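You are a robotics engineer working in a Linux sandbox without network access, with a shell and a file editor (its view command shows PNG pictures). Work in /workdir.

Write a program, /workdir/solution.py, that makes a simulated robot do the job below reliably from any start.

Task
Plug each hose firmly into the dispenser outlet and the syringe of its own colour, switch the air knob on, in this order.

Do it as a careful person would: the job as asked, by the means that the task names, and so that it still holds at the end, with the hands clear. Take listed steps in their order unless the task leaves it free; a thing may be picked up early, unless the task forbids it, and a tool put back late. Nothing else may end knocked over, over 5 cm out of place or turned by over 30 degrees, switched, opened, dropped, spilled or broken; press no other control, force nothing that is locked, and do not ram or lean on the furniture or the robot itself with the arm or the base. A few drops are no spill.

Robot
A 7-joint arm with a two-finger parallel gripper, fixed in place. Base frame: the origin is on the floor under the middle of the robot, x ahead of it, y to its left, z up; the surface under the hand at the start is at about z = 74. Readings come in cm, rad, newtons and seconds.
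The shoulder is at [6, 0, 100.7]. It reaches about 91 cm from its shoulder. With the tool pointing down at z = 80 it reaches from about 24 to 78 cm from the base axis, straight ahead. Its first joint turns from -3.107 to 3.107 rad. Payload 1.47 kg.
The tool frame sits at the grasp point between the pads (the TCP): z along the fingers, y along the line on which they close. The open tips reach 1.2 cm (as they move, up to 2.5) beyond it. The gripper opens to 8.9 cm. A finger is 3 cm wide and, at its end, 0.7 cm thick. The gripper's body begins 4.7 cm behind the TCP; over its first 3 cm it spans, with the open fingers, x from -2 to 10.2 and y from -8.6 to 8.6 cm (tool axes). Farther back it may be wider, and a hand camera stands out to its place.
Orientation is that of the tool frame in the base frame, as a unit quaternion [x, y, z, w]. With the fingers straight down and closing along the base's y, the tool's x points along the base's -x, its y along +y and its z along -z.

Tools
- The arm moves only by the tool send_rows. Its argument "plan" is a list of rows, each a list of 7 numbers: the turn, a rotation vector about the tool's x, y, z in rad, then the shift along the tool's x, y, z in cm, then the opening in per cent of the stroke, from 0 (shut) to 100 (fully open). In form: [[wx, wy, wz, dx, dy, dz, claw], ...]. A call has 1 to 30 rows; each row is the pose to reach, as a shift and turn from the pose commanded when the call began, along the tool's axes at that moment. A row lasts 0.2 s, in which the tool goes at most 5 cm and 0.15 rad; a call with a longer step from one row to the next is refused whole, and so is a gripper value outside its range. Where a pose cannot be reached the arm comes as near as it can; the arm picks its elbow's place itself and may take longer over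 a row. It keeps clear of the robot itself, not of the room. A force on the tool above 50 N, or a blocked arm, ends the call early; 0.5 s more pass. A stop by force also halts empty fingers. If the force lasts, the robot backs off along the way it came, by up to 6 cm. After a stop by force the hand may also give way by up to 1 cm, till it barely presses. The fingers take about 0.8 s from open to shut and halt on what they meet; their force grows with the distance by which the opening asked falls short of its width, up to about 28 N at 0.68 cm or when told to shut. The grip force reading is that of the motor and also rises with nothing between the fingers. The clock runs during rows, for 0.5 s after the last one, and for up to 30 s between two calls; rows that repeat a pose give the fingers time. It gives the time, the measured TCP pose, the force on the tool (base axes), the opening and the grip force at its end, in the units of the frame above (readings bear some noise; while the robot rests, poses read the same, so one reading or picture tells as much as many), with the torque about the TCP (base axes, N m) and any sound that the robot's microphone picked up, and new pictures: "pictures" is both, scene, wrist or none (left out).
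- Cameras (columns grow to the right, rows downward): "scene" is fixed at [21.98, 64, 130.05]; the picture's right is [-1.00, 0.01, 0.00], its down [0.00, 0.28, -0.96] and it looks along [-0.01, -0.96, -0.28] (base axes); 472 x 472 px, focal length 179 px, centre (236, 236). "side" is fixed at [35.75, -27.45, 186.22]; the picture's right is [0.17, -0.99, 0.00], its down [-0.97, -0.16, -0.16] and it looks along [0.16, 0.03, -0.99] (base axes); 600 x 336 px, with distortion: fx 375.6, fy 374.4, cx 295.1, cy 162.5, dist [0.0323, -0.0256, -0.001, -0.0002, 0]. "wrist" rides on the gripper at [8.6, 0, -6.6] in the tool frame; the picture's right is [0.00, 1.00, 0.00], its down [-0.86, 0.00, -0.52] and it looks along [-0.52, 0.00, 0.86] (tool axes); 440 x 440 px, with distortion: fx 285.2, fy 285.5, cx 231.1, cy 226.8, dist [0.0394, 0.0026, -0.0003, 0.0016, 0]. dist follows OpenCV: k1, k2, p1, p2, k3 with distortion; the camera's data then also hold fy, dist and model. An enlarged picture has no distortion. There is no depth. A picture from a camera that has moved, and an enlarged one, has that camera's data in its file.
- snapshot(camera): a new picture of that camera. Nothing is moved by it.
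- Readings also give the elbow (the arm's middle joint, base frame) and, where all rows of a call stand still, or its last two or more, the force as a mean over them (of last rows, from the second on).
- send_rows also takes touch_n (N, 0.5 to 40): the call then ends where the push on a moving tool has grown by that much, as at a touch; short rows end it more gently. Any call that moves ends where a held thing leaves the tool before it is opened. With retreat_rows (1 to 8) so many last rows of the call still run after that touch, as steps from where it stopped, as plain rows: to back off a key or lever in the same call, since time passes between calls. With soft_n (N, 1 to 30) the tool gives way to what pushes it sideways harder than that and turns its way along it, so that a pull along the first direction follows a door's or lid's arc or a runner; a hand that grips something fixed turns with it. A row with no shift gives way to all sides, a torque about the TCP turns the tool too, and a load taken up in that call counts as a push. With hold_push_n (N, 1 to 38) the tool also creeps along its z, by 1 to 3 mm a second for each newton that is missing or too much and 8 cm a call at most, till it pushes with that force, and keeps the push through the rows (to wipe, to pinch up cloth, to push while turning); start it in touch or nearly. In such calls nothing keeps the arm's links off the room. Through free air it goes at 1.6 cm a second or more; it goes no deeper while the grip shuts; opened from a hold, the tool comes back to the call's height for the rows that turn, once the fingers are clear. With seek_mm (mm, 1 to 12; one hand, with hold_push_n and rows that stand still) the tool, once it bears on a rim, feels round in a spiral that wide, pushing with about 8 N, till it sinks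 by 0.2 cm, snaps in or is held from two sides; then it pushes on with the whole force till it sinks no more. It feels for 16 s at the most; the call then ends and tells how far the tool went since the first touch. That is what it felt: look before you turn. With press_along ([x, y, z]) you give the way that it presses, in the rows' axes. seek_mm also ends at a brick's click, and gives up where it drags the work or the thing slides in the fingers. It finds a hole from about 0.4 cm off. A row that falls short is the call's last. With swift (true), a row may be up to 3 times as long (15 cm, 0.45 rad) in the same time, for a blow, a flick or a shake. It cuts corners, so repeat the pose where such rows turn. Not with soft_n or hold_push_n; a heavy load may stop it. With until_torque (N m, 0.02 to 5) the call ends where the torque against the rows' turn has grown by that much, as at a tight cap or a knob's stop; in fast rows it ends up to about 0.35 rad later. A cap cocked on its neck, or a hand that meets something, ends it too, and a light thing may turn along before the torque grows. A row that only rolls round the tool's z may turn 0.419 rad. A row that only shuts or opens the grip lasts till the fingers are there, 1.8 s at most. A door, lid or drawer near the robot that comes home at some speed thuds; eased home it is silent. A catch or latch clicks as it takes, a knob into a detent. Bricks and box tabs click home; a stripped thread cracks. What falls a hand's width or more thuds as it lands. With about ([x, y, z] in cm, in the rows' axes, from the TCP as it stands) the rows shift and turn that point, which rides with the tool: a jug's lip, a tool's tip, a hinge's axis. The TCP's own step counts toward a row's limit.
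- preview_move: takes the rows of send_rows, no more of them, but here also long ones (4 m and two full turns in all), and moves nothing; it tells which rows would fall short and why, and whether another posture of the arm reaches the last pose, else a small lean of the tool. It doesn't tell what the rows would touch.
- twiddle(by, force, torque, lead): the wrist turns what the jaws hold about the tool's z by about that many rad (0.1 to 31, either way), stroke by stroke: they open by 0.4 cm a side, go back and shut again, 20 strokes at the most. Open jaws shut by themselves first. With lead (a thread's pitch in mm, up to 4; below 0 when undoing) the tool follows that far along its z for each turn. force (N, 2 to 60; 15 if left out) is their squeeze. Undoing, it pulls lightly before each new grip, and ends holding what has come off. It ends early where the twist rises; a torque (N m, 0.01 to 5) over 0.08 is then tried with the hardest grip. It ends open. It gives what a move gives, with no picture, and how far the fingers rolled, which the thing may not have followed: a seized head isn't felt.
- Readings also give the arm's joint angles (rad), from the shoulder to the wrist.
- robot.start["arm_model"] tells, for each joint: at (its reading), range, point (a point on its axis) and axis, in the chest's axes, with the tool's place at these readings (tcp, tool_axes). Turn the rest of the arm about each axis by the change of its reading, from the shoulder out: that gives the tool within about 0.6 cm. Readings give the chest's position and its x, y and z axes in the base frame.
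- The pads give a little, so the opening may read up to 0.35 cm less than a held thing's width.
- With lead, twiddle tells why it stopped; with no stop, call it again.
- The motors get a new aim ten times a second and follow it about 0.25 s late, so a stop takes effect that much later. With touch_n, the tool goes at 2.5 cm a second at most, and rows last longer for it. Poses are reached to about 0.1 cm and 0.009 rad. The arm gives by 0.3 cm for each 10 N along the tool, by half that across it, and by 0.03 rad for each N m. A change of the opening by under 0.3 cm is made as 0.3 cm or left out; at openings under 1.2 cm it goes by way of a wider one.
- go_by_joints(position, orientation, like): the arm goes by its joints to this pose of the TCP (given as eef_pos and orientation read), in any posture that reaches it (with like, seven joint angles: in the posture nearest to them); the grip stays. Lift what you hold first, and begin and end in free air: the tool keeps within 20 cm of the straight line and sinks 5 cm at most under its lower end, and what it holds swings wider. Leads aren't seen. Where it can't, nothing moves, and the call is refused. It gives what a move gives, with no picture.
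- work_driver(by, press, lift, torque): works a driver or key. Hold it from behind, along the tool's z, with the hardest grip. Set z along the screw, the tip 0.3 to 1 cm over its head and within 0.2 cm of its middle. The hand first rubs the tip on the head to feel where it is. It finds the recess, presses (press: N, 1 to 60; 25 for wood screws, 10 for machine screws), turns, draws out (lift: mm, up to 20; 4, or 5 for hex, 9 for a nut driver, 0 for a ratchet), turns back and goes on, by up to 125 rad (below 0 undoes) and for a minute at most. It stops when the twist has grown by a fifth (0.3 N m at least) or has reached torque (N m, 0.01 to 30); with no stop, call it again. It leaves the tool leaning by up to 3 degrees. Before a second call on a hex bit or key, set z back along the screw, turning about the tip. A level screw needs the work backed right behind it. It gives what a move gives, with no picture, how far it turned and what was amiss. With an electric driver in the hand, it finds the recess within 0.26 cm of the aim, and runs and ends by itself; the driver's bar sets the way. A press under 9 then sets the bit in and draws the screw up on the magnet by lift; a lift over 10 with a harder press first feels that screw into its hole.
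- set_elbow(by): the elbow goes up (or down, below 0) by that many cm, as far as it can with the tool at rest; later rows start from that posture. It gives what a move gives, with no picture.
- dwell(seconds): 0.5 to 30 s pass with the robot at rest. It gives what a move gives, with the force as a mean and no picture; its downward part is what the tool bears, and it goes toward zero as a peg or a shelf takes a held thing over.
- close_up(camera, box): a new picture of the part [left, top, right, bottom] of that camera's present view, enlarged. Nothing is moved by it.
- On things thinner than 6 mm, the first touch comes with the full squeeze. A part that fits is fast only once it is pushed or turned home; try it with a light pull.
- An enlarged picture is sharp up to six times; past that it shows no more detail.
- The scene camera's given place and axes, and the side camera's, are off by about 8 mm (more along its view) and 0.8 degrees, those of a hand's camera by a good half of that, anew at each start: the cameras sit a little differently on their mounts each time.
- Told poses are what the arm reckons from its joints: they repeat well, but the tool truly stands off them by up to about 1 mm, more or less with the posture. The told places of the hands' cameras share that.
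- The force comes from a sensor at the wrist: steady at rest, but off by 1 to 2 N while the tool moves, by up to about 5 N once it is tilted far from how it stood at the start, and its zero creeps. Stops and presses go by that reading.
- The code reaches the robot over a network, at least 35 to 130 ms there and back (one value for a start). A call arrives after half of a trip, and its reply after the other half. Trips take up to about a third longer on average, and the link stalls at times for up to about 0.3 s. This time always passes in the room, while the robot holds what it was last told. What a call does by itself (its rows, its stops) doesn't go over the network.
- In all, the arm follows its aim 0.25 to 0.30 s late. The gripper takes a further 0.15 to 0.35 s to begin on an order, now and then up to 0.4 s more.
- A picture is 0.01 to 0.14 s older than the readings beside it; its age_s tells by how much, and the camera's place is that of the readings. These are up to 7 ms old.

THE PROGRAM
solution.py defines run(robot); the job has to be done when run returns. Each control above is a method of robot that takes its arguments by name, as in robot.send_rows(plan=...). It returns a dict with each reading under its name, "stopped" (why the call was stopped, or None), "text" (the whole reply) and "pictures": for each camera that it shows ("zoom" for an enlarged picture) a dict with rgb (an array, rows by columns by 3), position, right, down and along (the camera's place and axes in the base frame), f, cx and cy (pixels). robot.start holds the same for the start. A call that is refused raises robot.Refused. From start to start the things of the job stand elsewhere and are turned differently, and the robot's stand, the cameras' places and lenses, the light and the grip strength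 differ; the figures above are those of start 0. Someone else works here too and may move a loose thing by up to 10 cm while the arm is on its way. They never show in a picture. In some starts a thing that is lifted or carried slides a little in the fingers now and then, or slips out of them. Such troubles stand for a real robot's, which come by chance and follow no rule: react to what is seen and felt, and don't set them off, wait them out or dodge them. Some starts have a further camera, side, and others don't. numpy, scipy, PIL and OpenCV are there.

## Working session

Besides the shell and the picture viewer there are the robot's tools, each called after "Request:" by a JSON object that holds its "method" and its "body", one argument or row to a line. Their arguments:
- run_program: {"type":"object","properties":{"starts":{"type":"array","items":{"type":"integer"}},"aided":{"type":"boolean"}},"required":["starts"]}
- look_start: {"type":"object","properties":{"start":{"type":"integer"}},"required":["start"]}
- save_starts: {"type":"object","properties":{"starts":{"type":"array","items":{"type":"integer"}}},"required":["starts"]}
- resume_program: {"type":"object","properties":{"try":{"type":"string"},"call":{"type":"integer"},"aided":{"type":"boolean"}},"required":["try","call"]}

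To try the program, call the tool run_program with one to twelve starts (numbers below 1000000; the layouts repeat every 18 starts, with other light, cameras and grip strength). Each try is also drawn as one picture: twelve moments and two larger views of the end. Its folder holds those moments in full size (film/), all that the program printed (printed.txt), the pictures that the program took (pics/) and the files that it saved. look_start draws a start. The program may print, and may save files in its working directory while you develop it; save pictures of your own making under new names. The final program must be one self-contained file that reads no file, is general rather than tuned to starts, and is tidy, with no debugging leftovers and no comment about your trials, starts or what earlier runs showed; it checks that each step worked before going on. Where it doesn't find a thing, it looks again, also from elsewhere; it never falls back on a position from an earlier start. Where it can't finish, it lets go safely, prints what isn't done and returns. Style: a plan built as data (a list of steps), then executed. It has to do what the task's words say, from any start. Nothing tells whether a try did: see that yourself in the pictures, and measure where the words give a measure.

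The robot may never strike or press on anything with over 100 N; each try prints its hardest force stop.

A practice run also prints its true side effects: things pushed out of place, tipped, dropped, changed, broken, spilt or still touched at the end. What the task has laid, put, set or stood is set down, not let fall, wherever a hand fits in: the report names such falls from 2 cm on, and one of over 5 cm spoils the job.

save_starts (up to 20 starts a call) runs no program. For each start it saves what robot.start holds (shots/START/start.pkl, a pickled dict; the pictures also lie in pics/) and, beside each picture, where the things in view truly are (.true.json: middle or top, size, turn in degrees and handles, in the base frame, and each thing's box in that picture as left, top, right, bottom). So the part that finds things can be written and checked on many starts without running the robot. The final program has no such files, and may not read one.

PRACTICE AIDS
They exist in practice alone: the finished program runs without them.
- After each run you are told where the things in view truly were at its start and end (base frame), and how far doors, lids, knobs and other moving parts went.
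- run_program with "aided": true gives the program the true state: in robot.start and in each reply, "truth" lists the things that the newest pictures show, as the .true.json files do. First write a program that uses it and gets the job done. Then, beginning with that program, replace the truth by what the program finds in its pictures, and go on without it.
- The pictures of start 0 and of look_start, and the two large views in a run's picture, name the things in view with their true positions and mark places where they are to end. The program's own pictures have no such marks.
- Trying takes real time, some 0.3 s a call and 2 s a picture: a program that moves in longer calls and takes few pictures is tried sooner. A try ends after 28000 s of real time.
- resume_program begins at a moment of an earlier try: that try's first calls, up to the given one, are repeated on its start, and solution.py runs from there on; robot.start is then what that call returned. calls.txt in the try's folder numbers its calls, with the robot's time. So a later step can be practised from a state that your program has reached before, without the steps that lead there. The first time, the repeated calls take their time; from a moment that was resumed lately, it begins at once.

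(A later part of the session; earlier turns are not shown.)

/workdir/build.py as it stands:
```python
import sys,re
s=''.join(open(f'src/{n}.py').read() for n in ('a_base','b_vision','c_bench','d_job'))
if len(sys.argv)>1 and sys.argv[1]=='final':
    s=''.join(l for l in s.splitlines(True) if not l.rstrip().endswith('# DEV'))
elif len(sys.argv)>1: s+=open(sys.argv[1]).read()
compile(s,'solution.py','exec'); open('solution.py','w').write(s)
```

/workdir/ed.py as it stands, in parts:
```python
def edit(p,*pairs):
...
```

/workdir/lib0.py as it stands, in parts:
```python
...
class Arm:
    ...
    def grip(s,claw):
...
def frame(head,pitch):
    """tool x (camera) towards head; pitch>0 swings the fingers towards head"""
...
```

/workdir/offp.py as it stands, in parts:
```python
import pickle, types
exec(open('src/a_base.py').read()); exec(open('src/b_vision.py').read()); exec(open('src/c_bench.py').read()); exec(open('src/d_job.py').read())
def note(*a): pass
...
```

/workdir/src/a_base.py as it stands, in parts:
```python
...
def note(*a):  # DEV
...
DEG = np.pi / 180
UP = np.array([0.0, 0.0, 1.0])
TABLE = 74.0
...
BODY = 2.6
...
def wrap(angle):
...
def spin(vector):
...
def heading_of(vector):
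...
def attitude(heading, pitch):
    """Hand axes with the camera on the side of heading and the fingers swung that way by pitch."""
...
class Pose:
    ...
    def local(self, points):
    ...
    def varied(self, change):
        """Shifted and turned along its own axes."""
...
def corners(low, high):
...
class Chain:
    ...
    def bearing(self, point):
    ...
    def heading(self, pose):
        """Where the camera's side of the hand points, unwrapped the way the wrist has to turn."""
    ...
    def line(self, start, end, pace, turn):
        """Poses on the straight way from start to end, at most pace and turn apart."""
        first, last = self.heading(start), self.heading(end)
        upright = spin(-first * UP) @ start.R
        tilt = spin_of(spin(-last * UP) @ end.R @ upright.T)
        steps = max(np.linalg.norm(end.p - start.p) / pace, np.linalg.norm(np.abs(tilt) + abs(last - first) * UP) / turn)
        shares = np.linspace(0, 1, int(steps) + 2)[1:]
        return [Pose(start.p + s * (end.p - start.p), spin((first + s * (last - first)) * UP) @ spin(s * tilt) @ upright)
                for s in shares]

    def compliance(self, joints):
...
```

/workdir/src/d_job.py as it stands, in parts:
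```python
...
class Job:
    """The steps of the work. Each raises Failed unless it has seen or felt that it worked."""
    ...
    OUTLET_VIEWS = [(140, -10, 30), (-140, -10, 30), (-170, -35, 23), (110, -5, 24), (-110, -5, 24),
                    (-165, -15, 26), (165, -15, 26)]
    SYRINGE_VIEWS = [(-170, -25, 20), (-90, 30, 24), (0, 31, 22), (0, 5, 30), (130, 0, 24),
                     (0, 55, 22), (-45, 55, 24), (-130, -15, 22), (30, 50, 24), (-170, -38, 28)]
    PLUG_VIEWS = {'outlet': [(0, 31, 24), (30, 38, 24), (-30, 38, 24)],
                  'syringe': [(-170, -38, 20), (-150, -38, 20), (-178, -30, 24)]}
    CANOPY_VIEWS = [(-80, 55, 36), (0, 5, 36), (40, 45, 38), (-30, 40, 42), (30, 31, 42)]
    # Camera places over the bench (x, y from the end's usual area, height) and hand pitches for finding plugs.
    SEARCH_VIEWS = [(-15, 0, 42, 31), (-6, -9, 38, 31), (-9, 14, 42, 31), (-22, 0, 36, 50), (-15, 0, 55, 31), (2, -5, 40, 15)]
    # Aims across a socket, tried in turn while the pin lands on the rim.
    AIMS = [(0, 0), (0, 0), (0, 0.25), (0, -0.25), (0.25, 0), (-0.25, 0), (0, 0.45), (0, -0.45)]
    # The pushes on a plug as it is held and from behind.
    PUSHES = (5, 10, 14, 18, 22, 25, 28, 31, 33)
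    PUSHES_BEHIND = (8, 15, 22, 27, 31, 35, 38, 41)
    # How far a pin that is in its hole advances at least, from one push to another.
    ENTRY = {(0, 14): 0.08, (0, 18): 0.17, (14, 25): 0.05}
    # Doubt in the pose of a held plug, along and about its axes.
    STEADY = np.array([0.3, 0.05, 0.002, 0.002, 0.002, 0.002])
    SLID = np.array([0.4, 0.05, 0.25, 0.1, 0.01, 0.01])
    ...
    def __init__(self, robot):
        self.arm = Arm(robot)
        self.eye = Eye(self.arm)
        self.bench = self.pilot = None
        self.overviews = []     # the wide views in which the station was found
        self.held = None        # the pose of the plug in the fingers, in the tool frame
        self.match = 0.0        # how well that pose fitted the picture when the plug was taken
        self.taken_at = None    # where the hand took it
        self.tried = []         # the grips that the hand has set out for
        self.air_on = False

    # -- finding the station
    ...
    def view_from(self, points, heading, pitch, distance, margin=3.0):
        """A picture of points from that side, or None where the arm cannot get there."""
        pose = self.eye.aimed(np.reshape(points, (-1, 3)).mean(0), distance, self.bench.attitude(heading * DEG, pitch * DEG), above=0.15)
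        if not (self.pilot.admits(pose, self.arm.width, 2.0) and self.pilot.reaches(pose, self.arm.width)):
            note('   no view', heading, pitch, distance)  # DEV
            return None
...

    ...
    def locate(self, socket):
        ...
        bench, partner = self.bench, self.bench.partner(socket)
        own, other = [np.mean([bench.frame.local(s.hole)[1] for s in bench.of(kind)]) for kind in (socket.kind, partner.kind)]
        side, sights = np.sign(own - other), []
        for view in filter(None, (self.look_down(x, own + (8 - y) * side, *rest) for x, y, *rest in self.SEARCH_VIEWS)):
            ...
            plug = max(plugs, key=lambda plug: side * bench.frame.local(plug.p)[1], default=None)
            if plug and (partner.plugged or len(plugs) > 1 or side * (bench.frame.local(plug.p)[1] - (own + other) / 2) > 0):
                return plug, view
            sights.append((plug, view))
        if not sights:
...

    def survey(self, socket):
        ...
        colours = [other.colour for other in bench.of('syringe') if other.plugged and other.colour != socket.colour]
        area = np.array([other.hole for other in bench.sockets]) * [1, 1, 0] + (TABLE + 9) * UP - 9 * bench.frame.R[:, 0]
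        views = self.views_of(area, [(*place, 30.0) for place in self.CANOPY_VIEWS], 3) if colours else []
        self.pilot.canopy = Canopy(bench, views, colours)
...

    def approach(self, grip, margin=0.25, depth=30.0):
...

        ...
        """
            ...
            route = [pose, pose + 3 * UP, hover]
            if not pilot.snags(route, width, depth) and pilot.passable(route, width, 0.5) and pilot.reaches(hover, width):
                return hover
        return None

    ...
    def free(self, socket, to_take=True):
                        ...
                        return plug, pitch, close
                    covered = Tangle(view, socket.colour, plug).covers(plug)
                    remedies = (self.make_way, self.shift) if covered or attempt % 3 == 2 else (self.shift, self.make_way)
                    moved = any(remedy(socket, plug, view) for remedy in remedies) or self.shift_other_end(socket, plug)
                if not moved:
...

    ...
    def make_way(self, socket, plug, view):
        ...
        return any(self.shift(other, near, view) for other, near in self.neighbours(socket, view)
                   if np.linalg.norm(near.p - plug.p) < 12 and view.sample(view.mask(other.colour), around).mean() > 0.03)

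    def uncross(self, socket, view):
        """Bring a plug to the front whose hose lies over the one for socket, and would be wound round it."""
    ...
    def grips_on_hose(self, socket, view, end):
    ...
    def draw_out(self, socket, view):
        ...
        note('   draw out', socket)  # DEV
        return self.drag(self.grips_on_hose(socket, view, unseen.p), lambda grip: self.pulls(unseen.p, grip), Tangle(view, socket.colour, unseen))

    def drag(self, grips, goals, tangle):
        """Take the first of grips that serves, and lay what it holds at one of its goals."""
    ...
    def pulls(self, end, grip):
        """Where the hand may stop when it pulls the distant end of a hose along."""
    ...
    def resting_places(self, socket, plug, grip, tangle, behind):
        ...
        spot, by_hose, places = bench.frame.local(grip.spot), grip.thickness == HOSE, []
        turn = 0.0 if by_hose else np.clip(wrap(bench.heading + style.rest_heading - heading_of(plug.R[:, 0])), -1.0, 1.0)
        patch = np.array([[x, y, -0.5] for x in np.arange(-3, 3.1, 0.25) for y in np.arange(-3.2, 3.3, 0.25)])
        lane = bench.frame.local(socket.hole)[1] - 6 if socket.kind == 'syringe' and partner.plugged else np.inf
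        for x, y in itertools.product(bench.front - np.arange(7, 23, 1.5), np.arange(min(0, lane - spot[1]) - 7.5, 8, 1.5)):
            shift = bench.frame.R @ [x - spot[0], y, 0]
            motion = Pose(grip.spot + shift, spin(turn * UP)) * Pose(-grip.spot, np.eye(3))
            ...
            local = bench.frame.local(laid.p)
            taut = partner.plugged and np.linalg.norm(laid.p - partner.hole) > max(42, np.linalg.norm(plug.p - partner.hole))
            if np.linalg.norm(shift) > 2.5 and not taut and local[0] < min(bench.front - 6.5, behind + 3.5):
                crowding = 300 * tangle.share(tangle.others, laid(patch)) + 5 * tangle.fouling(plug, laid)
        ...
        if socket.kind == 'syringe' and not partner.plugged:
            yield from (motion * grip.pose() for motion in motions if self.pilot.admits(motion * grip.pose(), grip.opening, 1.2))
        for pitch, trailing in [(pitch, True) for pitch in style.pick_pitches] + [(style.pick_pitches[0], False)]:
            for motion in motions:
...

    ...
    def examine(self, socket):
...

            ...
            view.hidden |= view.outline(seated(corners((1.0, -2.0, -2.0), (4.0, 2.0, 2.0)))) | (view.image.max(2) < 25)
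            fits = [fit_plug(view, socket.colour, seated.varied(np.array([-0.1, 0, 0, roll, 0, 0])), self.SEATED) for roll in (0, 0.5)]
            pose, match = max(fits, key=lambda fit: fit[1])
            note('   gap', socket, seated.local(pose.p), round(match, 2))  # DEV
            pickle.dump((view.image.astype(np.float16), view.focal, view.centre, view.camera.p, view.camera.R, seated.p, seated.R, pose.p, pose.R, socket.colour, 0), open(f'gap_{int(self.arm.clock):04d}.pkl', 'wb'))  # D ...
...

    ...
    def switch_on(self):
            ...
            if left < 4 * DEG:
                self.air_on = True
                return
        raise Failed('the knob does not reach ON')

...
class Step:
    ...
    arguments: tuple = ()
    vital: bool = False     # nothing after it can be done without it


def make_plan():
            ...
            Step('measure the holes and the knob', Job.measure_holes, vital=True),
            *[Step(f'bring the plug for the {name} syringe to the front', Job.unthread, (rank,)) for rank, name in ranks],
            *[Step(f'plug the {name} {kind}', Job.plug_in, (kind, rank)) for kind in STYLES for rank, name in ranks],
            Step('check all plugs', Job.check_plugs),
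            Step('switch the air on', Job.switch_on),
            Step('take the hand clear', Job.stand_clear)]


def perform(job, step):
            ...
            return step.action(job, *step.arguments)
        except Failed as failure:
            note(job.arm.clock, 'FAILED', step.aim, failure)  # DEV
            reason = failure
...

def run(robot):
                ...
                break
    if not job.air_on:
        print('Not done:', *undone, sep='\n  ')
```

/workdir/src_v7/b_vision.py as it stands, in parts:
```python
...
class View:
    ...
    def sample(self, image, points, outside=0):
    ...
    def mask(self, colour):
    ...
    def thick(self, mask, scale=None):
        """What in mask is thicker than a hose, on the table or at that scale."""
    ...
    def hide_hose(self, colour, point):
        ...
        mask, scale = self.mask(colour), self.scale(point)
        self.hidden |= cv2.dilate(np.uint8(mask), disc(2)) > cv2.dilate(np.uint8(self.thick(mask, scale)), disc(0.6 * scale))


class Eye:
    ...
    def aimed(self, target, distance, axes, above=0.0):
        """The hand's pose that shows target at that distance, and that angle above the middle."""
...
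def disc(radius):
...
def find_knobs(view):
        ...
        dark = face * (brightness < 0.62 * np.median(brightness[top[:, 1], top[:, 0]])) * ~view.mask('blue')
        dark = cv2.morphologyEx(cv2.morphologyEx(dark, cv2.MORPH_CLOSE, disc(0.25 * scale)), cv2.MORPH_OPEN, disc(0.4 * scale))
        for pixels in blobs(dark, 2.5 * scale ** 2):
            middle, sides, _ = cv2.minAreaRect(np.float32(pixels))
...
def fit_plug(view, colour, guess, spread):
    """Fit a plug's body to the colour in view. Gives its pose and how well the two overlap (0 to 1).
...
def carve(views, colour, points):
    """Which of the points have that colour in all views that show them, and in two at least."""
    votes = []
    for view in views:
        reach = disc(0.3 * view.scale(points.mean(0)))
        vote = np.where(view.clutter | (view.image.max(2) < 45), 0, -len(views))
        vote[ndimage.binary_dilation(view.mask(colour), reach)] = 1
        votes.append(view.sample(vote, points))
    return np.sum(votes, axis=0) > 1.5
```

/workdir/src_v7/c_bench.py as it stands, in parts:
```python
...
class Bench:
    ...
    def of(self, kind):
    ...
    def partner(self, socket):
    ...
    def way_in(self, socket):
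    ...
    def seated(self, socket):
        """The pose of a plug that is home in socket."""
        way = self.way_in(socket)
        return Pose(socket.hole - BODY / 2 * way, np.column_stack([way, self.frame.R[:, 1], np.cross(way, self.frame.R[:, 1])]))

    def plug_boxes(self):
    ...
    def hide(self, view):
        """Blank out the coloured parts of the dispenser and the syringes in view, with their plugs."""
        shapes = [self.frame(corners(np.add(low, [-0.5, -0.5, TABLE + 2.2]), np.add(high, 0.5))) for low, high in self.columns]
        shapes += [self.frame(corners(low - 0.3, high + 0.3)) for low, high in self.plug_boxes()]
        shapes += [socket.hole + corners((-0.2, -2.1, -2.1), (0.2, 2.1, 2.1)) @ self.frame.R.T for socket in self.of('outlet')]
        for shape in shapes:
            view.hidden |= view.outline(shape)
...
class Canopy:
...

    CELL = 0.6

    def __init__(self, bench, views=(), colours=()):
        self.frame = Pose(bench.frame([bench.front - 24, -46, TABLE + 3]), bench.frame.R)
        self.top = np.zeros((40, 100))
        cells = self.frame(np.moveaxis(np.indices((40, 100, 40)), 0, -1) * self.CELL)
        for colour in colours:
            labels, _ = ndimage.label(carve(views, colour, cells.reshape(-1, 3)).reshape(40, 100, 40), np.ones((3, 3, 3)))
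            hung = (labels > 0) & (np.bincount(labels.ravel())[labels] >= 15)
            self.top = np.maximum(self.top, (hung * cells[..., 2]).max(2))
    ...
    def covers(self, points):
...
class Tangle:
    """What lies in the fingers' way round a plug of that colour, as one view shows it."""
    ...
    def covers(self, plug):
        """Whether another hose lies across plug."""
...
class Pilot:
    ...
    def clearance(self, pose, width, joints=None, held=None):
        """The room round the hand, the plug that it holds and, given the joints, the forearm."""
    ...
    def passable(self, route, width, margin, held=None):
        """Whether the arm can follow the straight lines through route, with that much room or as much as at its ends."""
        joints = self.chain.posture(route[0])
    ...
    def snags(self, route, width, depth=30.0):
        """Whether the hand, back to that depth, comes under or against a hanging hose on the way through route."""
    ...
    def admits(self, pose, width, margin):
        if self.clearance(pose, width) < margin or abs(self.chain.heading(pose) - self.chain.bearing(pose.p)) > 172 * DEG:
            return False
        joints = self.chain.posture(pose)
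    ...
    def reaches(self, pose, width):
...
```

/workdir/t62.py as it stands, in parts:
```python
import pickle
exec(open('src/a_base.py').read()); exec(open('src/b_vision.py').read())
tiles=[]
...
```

```bash
cd /workdir; cat > t.py <<'E'
from ed import edit
edit('src/a_base.py',
("""        steps = max(np.linalg.norm(end.p - start.p) / pace, np.linalg.norm(np.abs(tilt) + abs(last - first) * UP) / turn)
        shares = np.linspace(0, 1, int(steps) + 2)[1:]
        return [Pose(start.p + s * (end.p - start.p), spin((first + s * (last - first)) * UP) @ spin(s * tilt) @ upright)
                for s in shares]
""","""        shift, swivel = end.p - start.p, (last - first) * UP
        steps = max(np.linalg.norm(shift) / pace, np.linalg.norm(np.abs(tilt) + np.abs(swivel)) / turn)
        return [Pose(start.p + share * shift, spin(first * UP + share * swivel) @ spin(share * tilt) @ upright)
                for share in np.linspace(0, 1, int(steps) + 2)[1:]]
"""))
edit('src/b_vision.py',
("""        self.hidden |= cv2.dilate(np.uint8(mask), disc(2)) > cv2.dilate(np.uint8(self.thick(mask, scale)), disc(0.6 * scale))
""","""        plug = cv2.dilate(np.uint8(self.thick(mask, scale)), disc(0.6 * scale))
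        self.hidden |= cv2.dilate(np.uint8(mask), disc(2)) > plug
"""),
("""        dark = cv2.morphologyEx(cv2.morphologyEx(dark, cv2.MORPH_CLOSE, disc(0.25 * scale)), cv2.MORPH_OPEN, disc(0.4 * scale))
""","""        dark = cv2.morphologyEx(dark, cv2.MORPH_CLOSE, disc(0.25 * scale))
        dark = cv2.morphologyEx(dark, cv2.MORPH_OPEN, disc(0.4 * scale))
"""),
("""    votes = []
    for view in views:
        reach""","""    votes = np.zeros(len(points))
    for view in views:
        reach"""),
("""        votes.append(view.sample(vote, points))
    return np.sum(votes, axis=0) > 1.5""","""        votes += view.sample(vote, points)
    return votes > 1.5"""))
edit('src/c_bench.py',
("""        way = self.way_in(socket)
        return Pose(socket.hole - BODY / 2 * way, np.column_stack([way, self.frame.R[:, 1], np.cross(way, self.frame.R[:, 1])]))
""","""        way, left = self.way_in(socket), self.frame.R[:, 1]
        return Pose(socket.hole - BODY / 2 * way, np.column_stack([way, left, np.cross(way, left)]))
"""),
("""        shapes = [self.frame(corners(np.add(low, [-0.5, -0.5, TABLE + 2.2]), np.add(high, 0.5))) for low, high in self.columns]
""","""        collar = corners((-0.2, -2.1, -2.1), (0.2, 2.1, 2.1)) @ self.frame.R.T
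        shapes = [self.frame(corners(low + [-0.5, -0.5, TABLE + 2.2], high + 0.5)) for low, high in self.columns]
"""),
("""        shapes += [socket.hole + corners((-0.2, -2.1, -2.1), (0.2, 2.1, 2.1)) @ self.frame.R.T for socket in self.of('outlet')]
""","""        shapes += [socket.hole + collar for socket in self.of('outlet')]
"""),
("""    CELL = 0.6
""","""    CELL = 0.6
    GRID = (40, 100, 40)
"""),
("""        self.top = np.zeros((40, 100))
        cells = self.frame(np.moveaxis(np.indices((40, 100, 40)), 0, -1) * self.CELL)
        for colour in colours:
            labels, _ = ndimage.label(carve(views, colour, cells.reshape(-1, 3)).reshape(40, 100, 40), np.ones((3, 3, 3)))
""","""        self.top = np.zeros(self.GRID[:2])
        cells = self.frame(np.moveaxis(np.indices(self.GRID), 0, -1) * self.CELL)
        for colour in colours:
            labels, _ = ndimage.label(carve(views, colour, cells.reshape(-1, 3)).reshape(self.GRID), np.ones((3, 3, 3)))
"""),
('''"""Whether the arm can follow the straight lines through route, with that much room or as much as at its ends."""''',
 '''"""Whether the arm can follow the lines through route, with that much room or as much as at its ends."""'''),
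("""        if self.clearance(pose, width) < margin or abs(self.chain.heading(pose) - self.chain.bearing(pose.p)) > 172 * DEG:
""","""        roll = self.chain.heading(pose) - self.chain.bearing(pose.p)
        if self.clearance(pose, width) < margin or abs(roll) > 172 * DEG:
"""))
edit('src/d_job.py',
("""    SEARCH_VIEWS = [(-15, 0, 42, 31), (-6, -9, 38, 31), (-9, 14, 42, 31), (-22, 0, 36, 50), (-15, 0, 55, 31), (2, -5, 40, 15)]
""","""    SEARCH_VIEWS = [(-15, 0, 42, 31), (-6, -9, 38, 31), (-9, 14, 42, 31),
                    (-22, 0, 36, 50), (-15, 0, 55, 31), (2, -5, 40, 15)]
"""),
("""        pose = self.eye.aimed(np.reshape(points, (-1, 3)).mean(0), distance, self.bench.attitude(heading * DEG, pitch * DEG), above=0.15)
""","""        axes = self.bench.attitude(heading * DEG, pitch * DEG)
        pose = self.eye.aimed(np.reshape(points, (-1, 3)).mean(0), distance, axes, above=0.15)
"""),
("""        own, other = [np.mean([bench.frame.local(s.hole)[1] for s in bench.of(kind)]) for kind in (socket.kind, partner.kind)]
""","""        own, other = [bench.frame.local([each.hole for each in bench.of(kind)])[:, 1].mean()
                      for kind in (socket.kind, partner.kind)]
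"""),
("""            if plug and (partner.plugged or len(plugs) > 1 or side * (bench.frame.local(plug.p)[1] - (own + other) / 2) > 0):
                return plug, view
""","""            on_own_side = plug and side * (bench.frame.local(plug.p)[1] - (own + other) / 2) > 0
            if plug and (partner.plugged or len(plugs) > 1 or on_own_side):
                return plug, view
"""),
("""        area = np.array([other.hole for other in bench.sockets]) * [1, 1, 0] + (TABLE + 9) * UP - 9 * bench.frame.R[:, 0]
""","""        area = np.array([other.hole for other in bench.sockets]) * [1, 1, 0] + bench.frame.R @ [-9, 0, TABLE + 9]
"""),
("""            if not pilot.snags(route, width, depth) and pilot.passable(route, width, 0.5) and pilot.reaches(hover, width):
""","""            if (not pilot.snags(route, width, depth) and pilot.passable(route, width, 0.5)
                    and pilot.reaches(hover, width)):
"""),
("""                    covered = Tangle(view, socket.colour, plug).covers(plug)
                    remedies = (self.make_way, self.shift) if covered or attempt % 3 == 2 else (self.shift, self.make_way)
""","""                    remedies = [self.shift, self.make_way]
                    if Tangle(view, socket.colour, plug).covers(plug) or attempt % 3 == 2:
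                        remedies.reverse()
"""),
("""                   if np.linalg.norm(near.p - plug.p) < 12 and view.sample(view.mask(other.colour), around).mean() > 0.03)
""","""                   if np.linalg.norm(near.p - plug.p) < 12
                   and view.sample(view.mask(other.colour), around).mean() > 0.03)
"""),
("""        return self.drag(self.grips_on_hose(socket, view, unseen.p), lambda grip: self.pulls(unseen.p, grip), Tangle(view, socket.colour, unseen))
""","""        return self.drag(self.grips_on_hose(socket, view, unseen.p), lambda grip: self.pulls(unseen.p, grip),
                         Tangle(view, socket.colour, unseen))
"""),
("""        turn = 0.0 if by_hose else np.clip(wrap(bench.heading + style.rest_heading - heading_of(plug.R[:, 0])), -1.0, 1.0)
""","""        turn = 0.0 if by_hose else np.clip(wrap(bench.heading + style.rest_heading - heading_of(plug.R[:, 0])), -1, 1)
"""),
("""        for x, y in itertools.product(bench.front - np.arange(7, 23, 1.5), np.arange(min(0, lane - spot[1]) - 7.5, 8, 1.5)):
""","""        leash = max(42, np.linalg.norm(plug.p - partner.hole)) if partner.plugged else np.inf
        sideways = np.arange(min(0, lane - spot[1]) - 7.5, 8, 1.5)
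        for x, y in itertools.product(bench.front - np.arange(7, 23, 1.5), sideways):
"""),
("""            taut = partner.plugged and np.linalg.norm(laid.p - partner.hole) > max(42, np.linalg.norm(plug.p - partner.hole))
""","""            taut = np.linalg.norm(laid.p - partner.hole) > leash
"""),
("""            yield from (motion * grip.pose() for motion in motions if self.pilot.admits(motion * grip.pose(), grip.opening, 1.2))
""","""            ends = (motion * grip.pose() for motion in motions)
            yield from (end for end in ends if self.pilot.admits(end, grip.opening, 1.2))
"""),
("""            fits = [fit_plug(view, socket.colour, seated.varied(np.array([-0.1, 0, 0, roll, 0, 0])), self.SEATED) for roll in (0, 0.5)]
""","""            fits = [fit_plug(view, socket.colour, seated.varied(np.array([-0.1, 0, 0, roll, 0, 0])), self.SEATED)
                    for roll in (0, 0.5)]
"""),
("""            *[Step(f'bring the plug for the {name} syringe to the front', Job.unthread, (rank,)) for rank, name in ranks],
""","""            *[Step(f'bring out the plug for the {name} syringe', Job.unthread, (rank,)) for rank, name in ranks],
"""),
("""        self.air_on = False
""",""),
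("""                self.air_on = True
""",""),
("""    vital: bool = False     # nothing after it can be done without it
""","""    vital: bool = False     # nothing after it can be done without it
    proof: bool = False     # it can only be done once all before it has been made good
"""),
("Step('switch the air on', Job.switch_on),","Step('switch the air on', Job.switch_on, proof=True),"),
("""        except Failed as failure:
            note(job.arm.clock""","""        except (Failed, ValueError, job.arm.robot.Refused) as failure:
            note(job.arm.clock"""),
("""                break
    if not job.air_on:
""","""                break
        elif step.proof:
            undone.clear()
    if undone:
"""))
E
python t.py; python build.py final; awk 'length>120{print FILENAME":"FNR": "length": "$0}' solution.py; python unused.py; tail -62 solution.py; python t64.py | head -3
```

```text
            arm.open_to(0)
            arm.slide(Pose(arm.pose.p, spin(-(left + 3 * DEG) * UP) @ arm.pose.R), turn=0.06, until_torque=1.0)
            arm.open_to(5.0)
            arm.move(arm.pose + 5 * UP, pace=1.5)
            left = self.turn_left()
            if left < 4 * DEG:
                return
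        raise Failed('the knob does not reach ON')

    def stand_clear(self):
        self.pilot.go(self.pilot.hub() + 8 * UP)


# ---------------------------------------------------------------------------- the plan

@dataclass(frozen=True)
class Step:
    aim: str
    action: object
    arguments: tuple = ()
    vital: bool = False     # nothing after it can be done without it
    proof: bool = False     # it can only be done once all before it has been made good


def make_plan():
    ranks = list(enumerate(('first', 'second', 'third')))
    return [Step('find the dispenser and the syringes', Job.find_station, vital=True),
            Step('measure the holes and the knob', Job.measure_holes, vital=True),
            *[Step(f'bring out the plug for the {name} syringe', Job.unthread, (rank,)) for rank, name in ranks],
            *[Step(f'plug the {name} {kind}', Job.plug_in, (kind, rank)) for kind in STYLES for rank, name in ranks],
            Step('check all plugs', Job.check_plugs),
            Step('switch the air on', Job.switch_on, proof=True),
            Step('take the hand clear', Job.stand_clear)]


def perform(job, step):
    """Do one step, again after a mishap. Gives None, or why it could not be done."""
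    for _ in range(3):
        try:
            return step.action(job, *step.arguments)
        except (Failed, ValueError, job.arm.robot.Refused) as failure:
            reason = failure
        with suppress(Failed):
            job.put_back()
        if not isinstance(reason, Mishap):
            break
    return reason


def run(robot):
    job, plan, undone = Job(robot), make_plan(), []
    for index, step in enumerate(plan):
        reason = perform(job, step)
        if reason is not None:
            undone.append(f'{step.aim} ({reason})')
            if step.vital:
                undone += [later.aim for later in plan[index + 1:]]
                break
        elif step.proof:
            undone.clear()
    if undone:
        print('Not done:', *undone, sep='\n  ')
1 [0.47, 0.45, 0.45, 0.47, 0.45, 0.45, 0.47, 0.45, 0.45, 0.89, 0.89, 0.9]
2 [0.47, 0.45, 0.45, 0.47, 0.45, 0.45, 0.47, 0.45, 0.45, 0.86, 0.86, 0.86]
3 [0.47, 0.45, 0.45, 0.47, 0.45, 0.45, 0.47, 0.45, 0.45, 0.93, 0.92, 0.92]
```

```bash
cd /workdir; python build.py
```

```text
(no output)
```

Request:
{"method": "run_program", "body": {
  "starts": [102,97,72,127,74,24,61,120,139,177,70,89]
}}

```text
start 102: the program ran to its end; ended at 595 s after 368 calls; force stops 0; side effects: none; picture: runs/048_start102/film.png
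truly, at the start (base frame, cm): yellow hose middle [32.2, 25.5, 74.3]; yellow hose plug middle [14.8, 42.4, 74.7], turned 46.0 degrees; yellow hose plug middle [49.6, 8.7, 74.7], turned -134.0 degrees; green hose middle [33.6, 36.5, 74.3]; green hose plug middle [15.1, 52.1, 74.7], turned 50.0 degrees; green hose plug middle [52.0, 20.6, 74.7], turned -133.0 degrees; red hose middle [43.2, 35.3, 74.3]; red hose plug middle [28.8, 54.8, 74.7], turned 37.0 degrees; red hose plug middle [58.3, 16.1, 74.7], turned -144.0 degrees; air knob middle [39.4, 52.0, 84.2], turned to 0.0 degrees (shut 0.0, open 90.0); green bangle middle [1.1, 58.3, 74.4], turned -172.0 degrees; wide blue bangle middle [7.3, 64.4, 74.7], turned 169.0 degrees; yellow bangle middle [-5.1, 64.5, 74.4], turned 157.0 degrees; wide pink bangle middle [13.4, 70.6, 75.0], turned 152.0 degrees; white bangle middle [1.1, 70.6, 74.4], turned 158.0 degrees; red bangle middle [7.2, 76.8, 74.4], turned -171.0 degrees
truly, at the end (base frame, cm): yellow hose middle [44.8, 31.5, 83.7]; yellow hose plug middle [36.9, 46.1, 78.5], turned -44.0 degrees; yellow hose plug middle [60.1, 24.7, 89.7], turned 113.0 degrees; green hose middle [42.4, 33.0, 81.2]; green hose plug middle [41.0, 42.0, 78.5], turned -44.0 degrees; green hose plug middle [50.9, 34.0, 89.7], turned 85.0 degrees; red hose middle [41.3, 36.3, 83.2]; red hose plug middle [32.8, 50.2, 78.5], turned -44.0 degrees; red hose plug middle [55.5, 29.3, 89.8], turned 79.0 degrees; air knob middle [39.4, 52.0, 84.2], turned to 90.0 degrees (shut 0.0, open 90.0)
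truly, parts that move: air knob turns from 0 (shut) to 90 (open) degrees: 0 at the start, 0 to 90 on the way, 90 at the end

start 97: the program ran to its end; ended at 673 s after 398 calls; force stops 0; side effects: none; picture: runs/048_start97/film.png
truly, at the start (base frame, cm): yellow hose middle [24.3, 40.9, 74.3]; yellow hose plug middle [0.1, 41.2, 74.7], turned 89.0 degrees; yellow hose plug middle [48.5, 40.7, 74.7], turned -91.0 degrees; green hose middle [36.0, 56.2, 74.3]; green hose plug middle [11.7, 55.5, 74.7], turned 95.0 degrees; green hose plug middle [59.9, 60.1, 74.7], turned -85.0 degrees; red hose middle [29.3, 60.1, 74.8]; red hose plug middle [4.2, 57.3, 74.7], turned 100.0 degrees; red hose plug middle [51.9, 65.8, 74.7], turned -79.0 degrees; air knob middle [11.1, 64.6, 84.2], turned to 0.0 degrees (shut 0.0, open 90.0)
truly, at the end (base frame, cm): yellow hose middle [29.6, 55.6, 85.5]; yellow hose plug middle [13.6, 58.7, 78.5], turned 1.0 degrees; yellow hose plug middle [45.0, 60.0, 89.7], turned 130.0 degrees; green hose middle [29.5, 54.6, 81.2]; green hose plug middle [19.3, 58.7, 78.5], turned 1.0 degrees; green hose plug middle [32.0, 60.0, 89.7], turned 131.0 degrees; red hose middle [23.1, 54.2, 81.5]; red hose plug middle [7.7, 58.7, 78.5], turned 1.0 degrees; red hose plug middle [38.5, 59.9, 89.7], turned 100.0 degrees; air knob middle [11.1, 64.6, 84.2], turned to 90.0 degrees (shut 0.0, open 90.0)
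truly, parts that move: air knob turns from 0 (shut) to 90 (open) degrees: 0 at the start, 0 to 90 on the way, 90 at the end

start 72: the program ran to its end; ended at 575 s after 349 calls; force stops 0; side effects: none; picture: runs/048_start72/film.png
truly, at the start (base frame, cm): yellow hose middle [44.5, -17.7, 74.3]; yellow hose plug middle [45.4, 6.5, 74.7], turned -2.0 degrees; yellow hose plug middle [43.7, -41.9, 74.7], turned 178.0 degrees; green hose middle [57.1, -34.7, 74.3]; green hose plug middle [53.9, -10.6, 74.7], turned 8.0 degrees; green hose plug middle [60.4, -58.6, 74.7], turned -172.0 degrees; red hose middle [51.7, -13.8, 74.3]; red hose plug middle [50.0, 10.3, 74.7], turned 4.0 degrees; red hose plug middle [53.3, -38.0, 74.7], turned -176.0 degrees; air knob middle [69.6, -11.1, 84.2], turned to 0.0 degrees (shut 0.0, open 90.0)
truly, at the end (base frame, cm): yellow hose middle [59.8, -29.3, 84.0]; yellow hose plug middle [63.7, -13.5, 78.5], turned -89.0 degrees; yellow hose plug middle [65.0, -45.0, 89.7], turned 41.0 degrees; green hose middle [59.6, -27.3, 81.2]; green hose plug middle [63.7, -19.3, 78.5], turned -89.0 degrees; green hose plug middle [65.0, -32.0, 89.7], turned 40.0 degrees; red hose middle [60.1, -23.3, 83.5]; red hose plug middle [63.7, -7.7, 78.5], turned -89.0 degrees; red hose plug middle [65.0, -38.5, 89.7], turned 40.0 degrees; air knob middle [69.6, -11.1, 84.2], turned to 90.0 degrees (shut 0.0, open 90.0)
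truly, parts that move: air knob turns from 0 (shut) to 90 (open) degrees: 0 at the start, 0 to 90 on the way, 90 at the end

start 127: the program ran to its end; ended at 547 s after 309 calls; force stops 0; side effects: none; picture: runs/048_start127/film.png
truly, at the start (base frame, cm): yellow hose middle [32.6, 34.3, 74.3]; yellow hose plug middle [15.9, 51.9, 74.7], turned 44.0 degrees; yellow hose plug middle [49.3, 16.8, 74.7], turned -136.0 degrees; green hose middle [34.9, 26.3, 74.3]; green hose plug middle [18.2, 43.9, 74.7], turned 43.0 degrees; green hose plug middle [51.5, 8.8, 74.7], turned -137.0 degrees; red hose middle [47.2, 34.7, 74.6]; red hose plug middle [30.3, 52.3, 74.7], turned 50.0 degrees; red hose plug middle [67.2, 20.9, 74.7], turned -130.0 degrees; air knob middle [39.4, 52.0, 84.2], turned to 0.0 degrees (shut 0.0, open 90.0)
truly, at the end (base frame, cm): yellow hose middle [46.1, 31.8, 83.7]; yellow hose plug middle [36.9, 46.1, 78.5], turned -44.0 degrees; yellow hose plug middle [60.1, 24.8, 89.7], turned 86.0 degrees; green hose middle [42.2, 32.8, 81.3]; green hose plug middle [41.0, 42.0, 78.5], turned -47.0 degrees; green hose plug middle [50.9, 33.9, 89.7], turned 85.0 degrees; red hose middle [47.2, 34.7, 74.6]; red hose plug middle [30.3, 52.3, 74.7], turned 50.0 degrees; red hose plug middle [67.2, 20.9, 74.7], turned -130.0 degrees; air knob middle [39.4, 52.0, 84.2], turned to 0.0 degrees (shut 0.0, open 90.0)
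truly, parts that move: air knob turns from 0 (shut) to 90 (open) degrees: 0 at the start, 0 to 0 on the way, 0 at the end
Not done:
  bring out the plug for the second syringe (the red hose cannot be reached)
  plug the third outlet (the red hose cannot be reached)
  plug the second syringe (the red hose cannot be reached)
  check all plugs (the red hose cannot be reached)
  switch the air on (the air stays off, for no plug is home in the red syringe, red outlet)

start 74: the program ran to its end; ended at 761 s after 490 calls; force stops 0; side effects: none; picture: runs/048_start74/film.png
truly, at the start (base frame, cm): yellow hose middle [36.8, 18.2, 74.3]; yellow hose plug middle [18.4, 33.9, 74.7], turned 50.0 degrees; yellow hose plug middle [55.2, 2.5, 74.7], turned -130.0 degrees; green hose middle [50.4, 21.4, 74.4]; green hose plug middle [37.7, 41.8, 74.7], turned 31.0 degrees; green hose plug middle [63.4, 1.1, 74.7], turned -151.0 degrees; red hose middle [39.7, 26.6, 74.4]; red hose plug middle [20.2, 39.4, 74.7], turned 56.0 degrees; red hose plug middle [59.5, 14.4, 74.7], turned -117.0 degrees; air knob middle [46.5, 44.9, 84.2], turned to 0.0 degrees (shut 0.0, open 90.0)
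truly, at the end (base frame, cm): yellow hose middle [52.3, 24.3, 84.3]; yellow hose plug middle [44.0, 39.0, 78.5], turned -45.0 degrees; yellow hose plug middle [67.2, 17.7, 89.7], turned 88.0 degrees; green hose middle [48.3, 25.0, 81.4]; green hose plug middle [48.1, 34.9, 78.5], turned -44.0 degrees; green hose plug middle [58.0, 26.9, 89.7], turned 115.0 degrees; red hose middle [47.6, 28.7, 83.5]; red hose plug middle [39.9, 43.1, 78.5], turned -45.0 degrees; red hose plug middle [62.6, 22.4, 89.8], turned 116.0 degrees; air knob middle [46.5, 44.9, 84.2], turned to 90.0 degrees (shut 0.0, open 90.0)
truly, parts that move: air knob turns from 0 (shut) to 90 (open) degrees: 0 at the start, 0 to 90 on the way, 90 at the end

start 24: the program ran to its end; ended at 840 s after 497 calls; force stops 2, the hardest at 50 N; side effects: none; picture: runs/048_start24/film.png
truly, at the start (base frame, cm): yellow hose middle [57.6, 11.4, 74.4]; yellow hose plug middle [38.5, 26.0, 74.8], turned 49.0 degrees; yellow hose plug middle [76.8, -3.1, 74.7], turned -128.0 degrees; green hose middle [50.5, 19.5, 74.4]; green hose plug middle [32.9, 35.7, 74.7], turned 47.0 degrees; green hose plug middle [68.5, 4.0, 74.7], turned -125.0 degrees; red hose middle [62.7, 21.6, 74.3]; red hose plug middle [43.9, 36.7, 74.7], turned 54.0 degrees; red hose plug middle [83.2, 8.3, 74.7], turned -126.0 degrees; air knob middle [53.5, 44.9, 84.2], turned to 0.0 degrees (shut 0.0, open 90.0)
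truly, at the end (base frame, cm): yellow hose middle [59.8, 8.9, 81.3]; yellow hose plug middle [50.5, 0.7, 62.1], turned 110.0 degrees; yellow hose plug middle [74.2, 17.7, 89.7], turned 152.0 degrees; green hose middle [56.5, 25.3, 82.4]; green hose plug middle [55.1, 34.8, 78.5], turned -43.0 degrees; green hose plug middle [65.0, 26.9, 89.7], turned 85.0 degrees; red hose middle [55.6, 29.1, 82.5]; red hose plug middle [47.0, 43.1, 78.5], turned -44.0 degrees; red hose plug middle [69.6, 22.3, 89.7], turned 100.0 degrees; air knob middle [53.5, 44.9, 84.2], turned to 0.0 degrees (shut 0.0, open 90.0)
truly, parts that move: air knob turns from 0 (shut) to 90 (open) degrees: 0 at the start, 0 to 0 on the way, 0 at the end
Not done:
  plug the second outlet (the yellow hose cannot be reached)
  check all plugs (the yellow hose cannot be reached)
  switch the air on (the air stays off, for no plug is home in the yellow outlet)

start 61: the program ran to its end; ended at 726 s after 432 calls; force stops 0; side effects: none; picture: runs/048_start61/film.png
truly, at the start (base frame, cm): yellow hose middle [24.3, 40.9, 74.3]; yellow hose plug middle [0.1, 41.2, 74.7], turned 89.0 degrees; yellow hose plug middle [48.5, 40.7, 74.7], turned -91.0 degrees; green hose middle [36.0, 56.2, 74.3]; green hose plug middle [11.7, 55.5, 74.7], turned 95.0 degrees; green hose plug middle [59.9, 60.1, 74.7], turned -85.0 degrees; red hose middle [29.3, 60.1, 74.8]; red hose plug middle [4.2, 57.3, 74.7], turned 100.0 degrees; red hose plug middle [51.9, 65.8, 74.7], turned -79.0 degrees; air knob middle [11.1, 64.6, 84.2], turned to 0.0 degrees (shut 0.0, open 90.0)
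truly, at the end (base frame, cm): yellow hose middle [29.3, 54.2, 84.1]; yellow hose plug middle [13.5, 58.7, 78.5], turned 0.0 degrees; yellow hose plug middle [45.0, 60.0, 89.7], turned 131.0 degrees; green hose middle [25.6, 56.5, 84.5]; green hose plug middle [19.3, 58.7, 78.5], turned 179.0 degrees; green hose plug middle [32.0, 59.9, 89.7], turned -48.0 degrees; red hose middle [22.7, 53.9, 82.4]; red hose plug middle [7.7, 58.7, 78.5], turned 0.0 degrees; red hose plug middle [38.6, 59.9, 89.7], turned 102.0 degrees; air knob middle [11.1, 64.6, 84.2], turned to 90.0 degrees (shut 0.0, open 90.0)
truly, parts that move: air knob turns from 0 (shut) to 90 (open) degrees: 0 at the start, 0 to 90 on the way, 90 at the end

start 120: the program ran to its end; ended at 1108 s after 645 calls; force stops 0; side effects: none; picture: runs/048_start120/film.png
truly, at the start (base frame, cm): yellow hose middle [32.2, 25.5, 74.3]; yellow hose plug middle [14.8, 42.4, 74.7], turned 46.0 degrees; yellow hose plug middle [49.6, 8.7, 74.7], turned -134.0 degrees; green hose middle [33.6, 36.5, 74.3]; green hose plug middle [15.1, 52.1, 74.7], turned 50.0 degrees; green hose plug middle [52.0, 20.6, 74.7], turned -133.0 degrees; red hose middle [43.2, 35.3, 74.3]; red hose plug middle [28.8, 54.8, 74.7], turned 37.0 degrees; red hose plug middle [58.3, 16.1, 74.7], turned -144.0 degrees; air knob middle [39.4, 52.0, 84.2], turned to 0.0 degrees (shut 0.0, open 90.0)
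truly, at the end (base frame, cm): yellow hose middle [46.1, 31.8, 83.7]; yellow hose plug middle [36.9, 46.0, 78.5], turned -44.0 degrees; yellow hose plug middle [60.1, 24.8, 89.7], turned 85.0 degrees; green hose middle [42.1, 32.8, 81.3]; green hose plug middle [41.0, 42.0, 78.5], turned -44.0 degrees; green hose plug middle [50.9, 33.9, 89.7], turned 86.0 degrees; red hose middle [42.2, 36.5, 83.0]; red hose plug middle [32.7, 50.0, 78.5], turned -44.0 degrees; red hose plug middle [55.5, 29.4, 89.7], turned 86.0 degrees; air knob middle [39.4, 52.0, 84.2], turned to 90.0 degrees (shut 0.0, open 90.0)
truly, parts that move: air knob turns from 0 (shut) to 90 (open) degrees: 0 at the start, 0 to 90 on the way, 90 at the end

start 139: the program ran to its end; ended at 677 s after 410 calls; force stops 0; side effects: none; picture: runs/048_start139/film.png
truly, at the start (base frame, cm): yellow hose middle [49.8, 14.4, 74.4]; yellow hose plug middle [29.0, 26.5, 74.7], turned 59.0 degrees; yellow hose plug middle [70.5, 2.0, 74.7], turned -125.0 degrees; green hose middle [38.1, 29.6, 74.5]; green hose plug middle [24.8, 49.5, 74.7], turned 35.0 degrees; green hose plug middle [52.0, 9.8, 74.7], turned -149.0 degrees; red hose middle [46.3, 20.5, 74.3]; red hose plug middle [31.8, 39.9, 74.7], turned 37.0 degrees; red hose plug middle [60.6, 1.0, 74.7], turned -144.0 degrees; air knob middle [46.5, 44.9, 84.2], turned to 0.0 degrees (shut 0.0, open 90.0)
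truly, at the end (base frame, cm): yellow hose middle [50.4, 25.6, 77.3]; yellow hose plug middle [44.0, 39.0, 78.5], turned -44.0 degrees; yellow hose plug middle [65.9, 12.7, 74.7], turned -152.0 degrees; green hose middle [48.1, 26.5, 81.2]; green hose plug middle [48.0, 34.9, 78.5], turned -43.0 degrees; green hose plug middle [58.0, 26.9, 89.7], turned 86.0 degrees; red hose middle [49.6, 29.4, 82.2]; red hose plug middle [39.9, 43.1, 78.5], turned -45.0 degrees; red hose plug middle [62.5, 22.2, 89.7], turned 57.0 degrees; air knob middle [46.5, 44.9, 84.2], turned to 0.0 degrees (shut 0.0, open 90.0)
truly, parts that move: air knob turns from 0 (shut) to 90 (open) degrees: 0 at the start, 0 to 0 on the way, 0 at the end
Not done:
  plug the third syringe (the yellow hose cannot be reached)
  check all plugs (the yellow hose cannot be reached)
  switch the air on (the air stays off, for no plug is home in the yellow syringe)

start 177: the program ran to its end; ended at 885 s after 487 calls; force stops 0; side effects: none; picture: runs/048_start177/film.png
truly, at the start (base frame, cm): yellow hose middle [31.6, 15.8, 74.3]; yellow hose plug middle [14.4, 32.8, 74.7], turned 45.0 degrees; yellow hose plug middle [48.8, -1.2, 74.7], turned -135.0 degrees; green hose middle [42.0, 24.5, 74.4]; green hose plug middle [30.9, 45.4, 74.7], turned 35.0 degrees; green hose plug middle [53.8, 4.1, 74.7], turned -144.0 degrees; red hose middle [48.2, 20.8, 74.3]; red hose plug middle [29.9, 36.0, 74.7], turned 48.0 degrees; red hose plug middle [67.0, 6.1, 74.7], turned -131.0 degrees; air knob middle [39.4, 44.9, 84.2], turned to 0.0 degrees (shut 0.0, open 90.0)
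truly, at the end (base frame, cm): yellow hose middle [45.4, 25.0, 83.8]; yellow hose plug middle [36.9, 39.0, 78.5], turned -46.0 degrees; yellow hose plug middle [60.1, 17.7, 89.7], turned 85.0 degrees; green hose middle [43.0, 25.9, 82.1]; green hose plug middle [41.0, 34.9, 78.5], turned -44.0 degrees; green hose plug middle [50.9, 26.9, 89.7], turned 85.0 degrees; red hose middle [41.7, 29.6, 83.5]; red hose plug middle [32.8, 43.1, 78.5], turned -44.0 degrees; red hose plug middle [55.4, 22.2, 89.7], turned 56.0 degrees; air knob middle [39.4, 44.9, 84.2], turned to 90.0 degrees (shut 0.0, open 90.0)
truly, parts that move: air knob turns from 0 (shut) to 90 (open) degrees: 0 at the start, 0 to 90 on the way, 90 at the end

start 70: the program ran to its end; ended at 538 s after 348 calls; force stops 0; side effects: none; picture: runs/048_start70/film.png
truly, at the start (base frame, cm): yellow hose middle [48.0, 7.9, 74.3]; yellow hose plug middle [32.0, 26.0, 74.7], turned 42.0 degrees; yellow hose plug middle [64.1, -10.2, 74.7], turned -138.0 degrees; green hose middle [56.3, 8.7, 74.3]; green hose plug middle [41.1, 27.5, 74.7], turned 42.0 degrees; green hose plug middle [73.3, -8.8, 74.7], turned -138.0 degrees; red hose middle [45.2, 22.3, 74.3]; red hose plug middle [27.3, 38.5, 74.7], turned 48.0 degrees; red hose plug middle [63.1, 6.0, 74.7], turned -132.0 degrees; air knob middle [53.5, 37.8, 84.2], turned to 0.0 degrees (shut 0.0, open 90.0)
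truly, at the end (base frame, cm): yellow hose middle [59.8, 17.6, 84.1]; yellow hose plug middle [51.1, 32.0, 78.5], turned -44.0 degrees; yellow hose plug middle [74.2, 10.7, 89.7], turned 85.0 degrees; green hose middle [56.0, 18.4, 81.2]; green hose plug middle [55.1, 27.8, 78.5], turned -46.0 degrees; green hose plug middle [65.0, 19.8, 89.7], turned 98.0 degrees; red hose middle [55.1, 22.2, 83.2]; red hose plug middle [47.0, 36.1, 78.5], turned 118.0 degrees; red hose plug middle [69.6, 15.2, 89.7], turned 86.0 degrees; air knob middle [53.5, 37.8, 84.2], turned to 90.0 degrees (shut 0.0, open 90.0)
truly, parts that move: air knob turns from 0 (shut) to 90 (open) degrees: 0 at the start, 0 to 90 on the way, 90 at the end

start 89: the program ran to its end; ended at 971 s after 501 calls; force stops 0; side effects: none; picture: runs/048_start89/film.png
truly, at the start (base frame, cm): yellow hose middle [28.6, 29.3, 74.3]; yellow hose plug middle [13.6, 48.3, 74.7], turned 38.0 degrees; yellow hose plug middle [43.6, 10.2, 74.7], turned -142.0 degrees; green hose middle [48.7, 30.5, 74.5]; green hose plug middle [31.7, 47.7, 74.7], turned 48.0 degrees; green hose plug middle [67.7, 15.3, 74.7], turned -132.0 degrees; red hose middle [42.6, 32.2, 74.3]; red hose plug middle [24.4, 48.2, 74.7], turned 49.0 degrees; red hose plug middle [60.8, 16.2, 74.7], turned -131.0 degrees; air knob middle [42.9, 48.4, 84.2], turned to 0.0 degrees (shut 0.0, open 90.0)
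truly, at the end (base frame, cm): yellow hose middle [49.4, 28.2, 83.8]; yellow hose plug middle [40.5, 42.6, 78.5], turned -44.0 degrees; yellow hose plug middle [63.6, 21.2, 89.7], turned 87.0 degrees; green hose middle [45.8, 29.0, 81.1]; green hose plug middle [44.6, 38.5, 78.5], turned -43.0 degrees; green hose plug middle [54.4, 30.4, 89.8], turned 66.0 degrees; red hose middle [45.4, 32.4, 83.4]; red hose plug middle [36.4, 46.7, 78.5], turned -44.0 degrees; red hose plug middle [59.0, 25.8, 89.7], turned 87.0 degrees; air knob middle [42.9, 48.4, 84.2], turned to 90.0 degrees (shut 0.0, open 90.0)
truly, parts that move: air knob turns from 0 (shut) to 90 (open) degrees: 0 at the start, 0 to 90 on the way, 90 at the end
```

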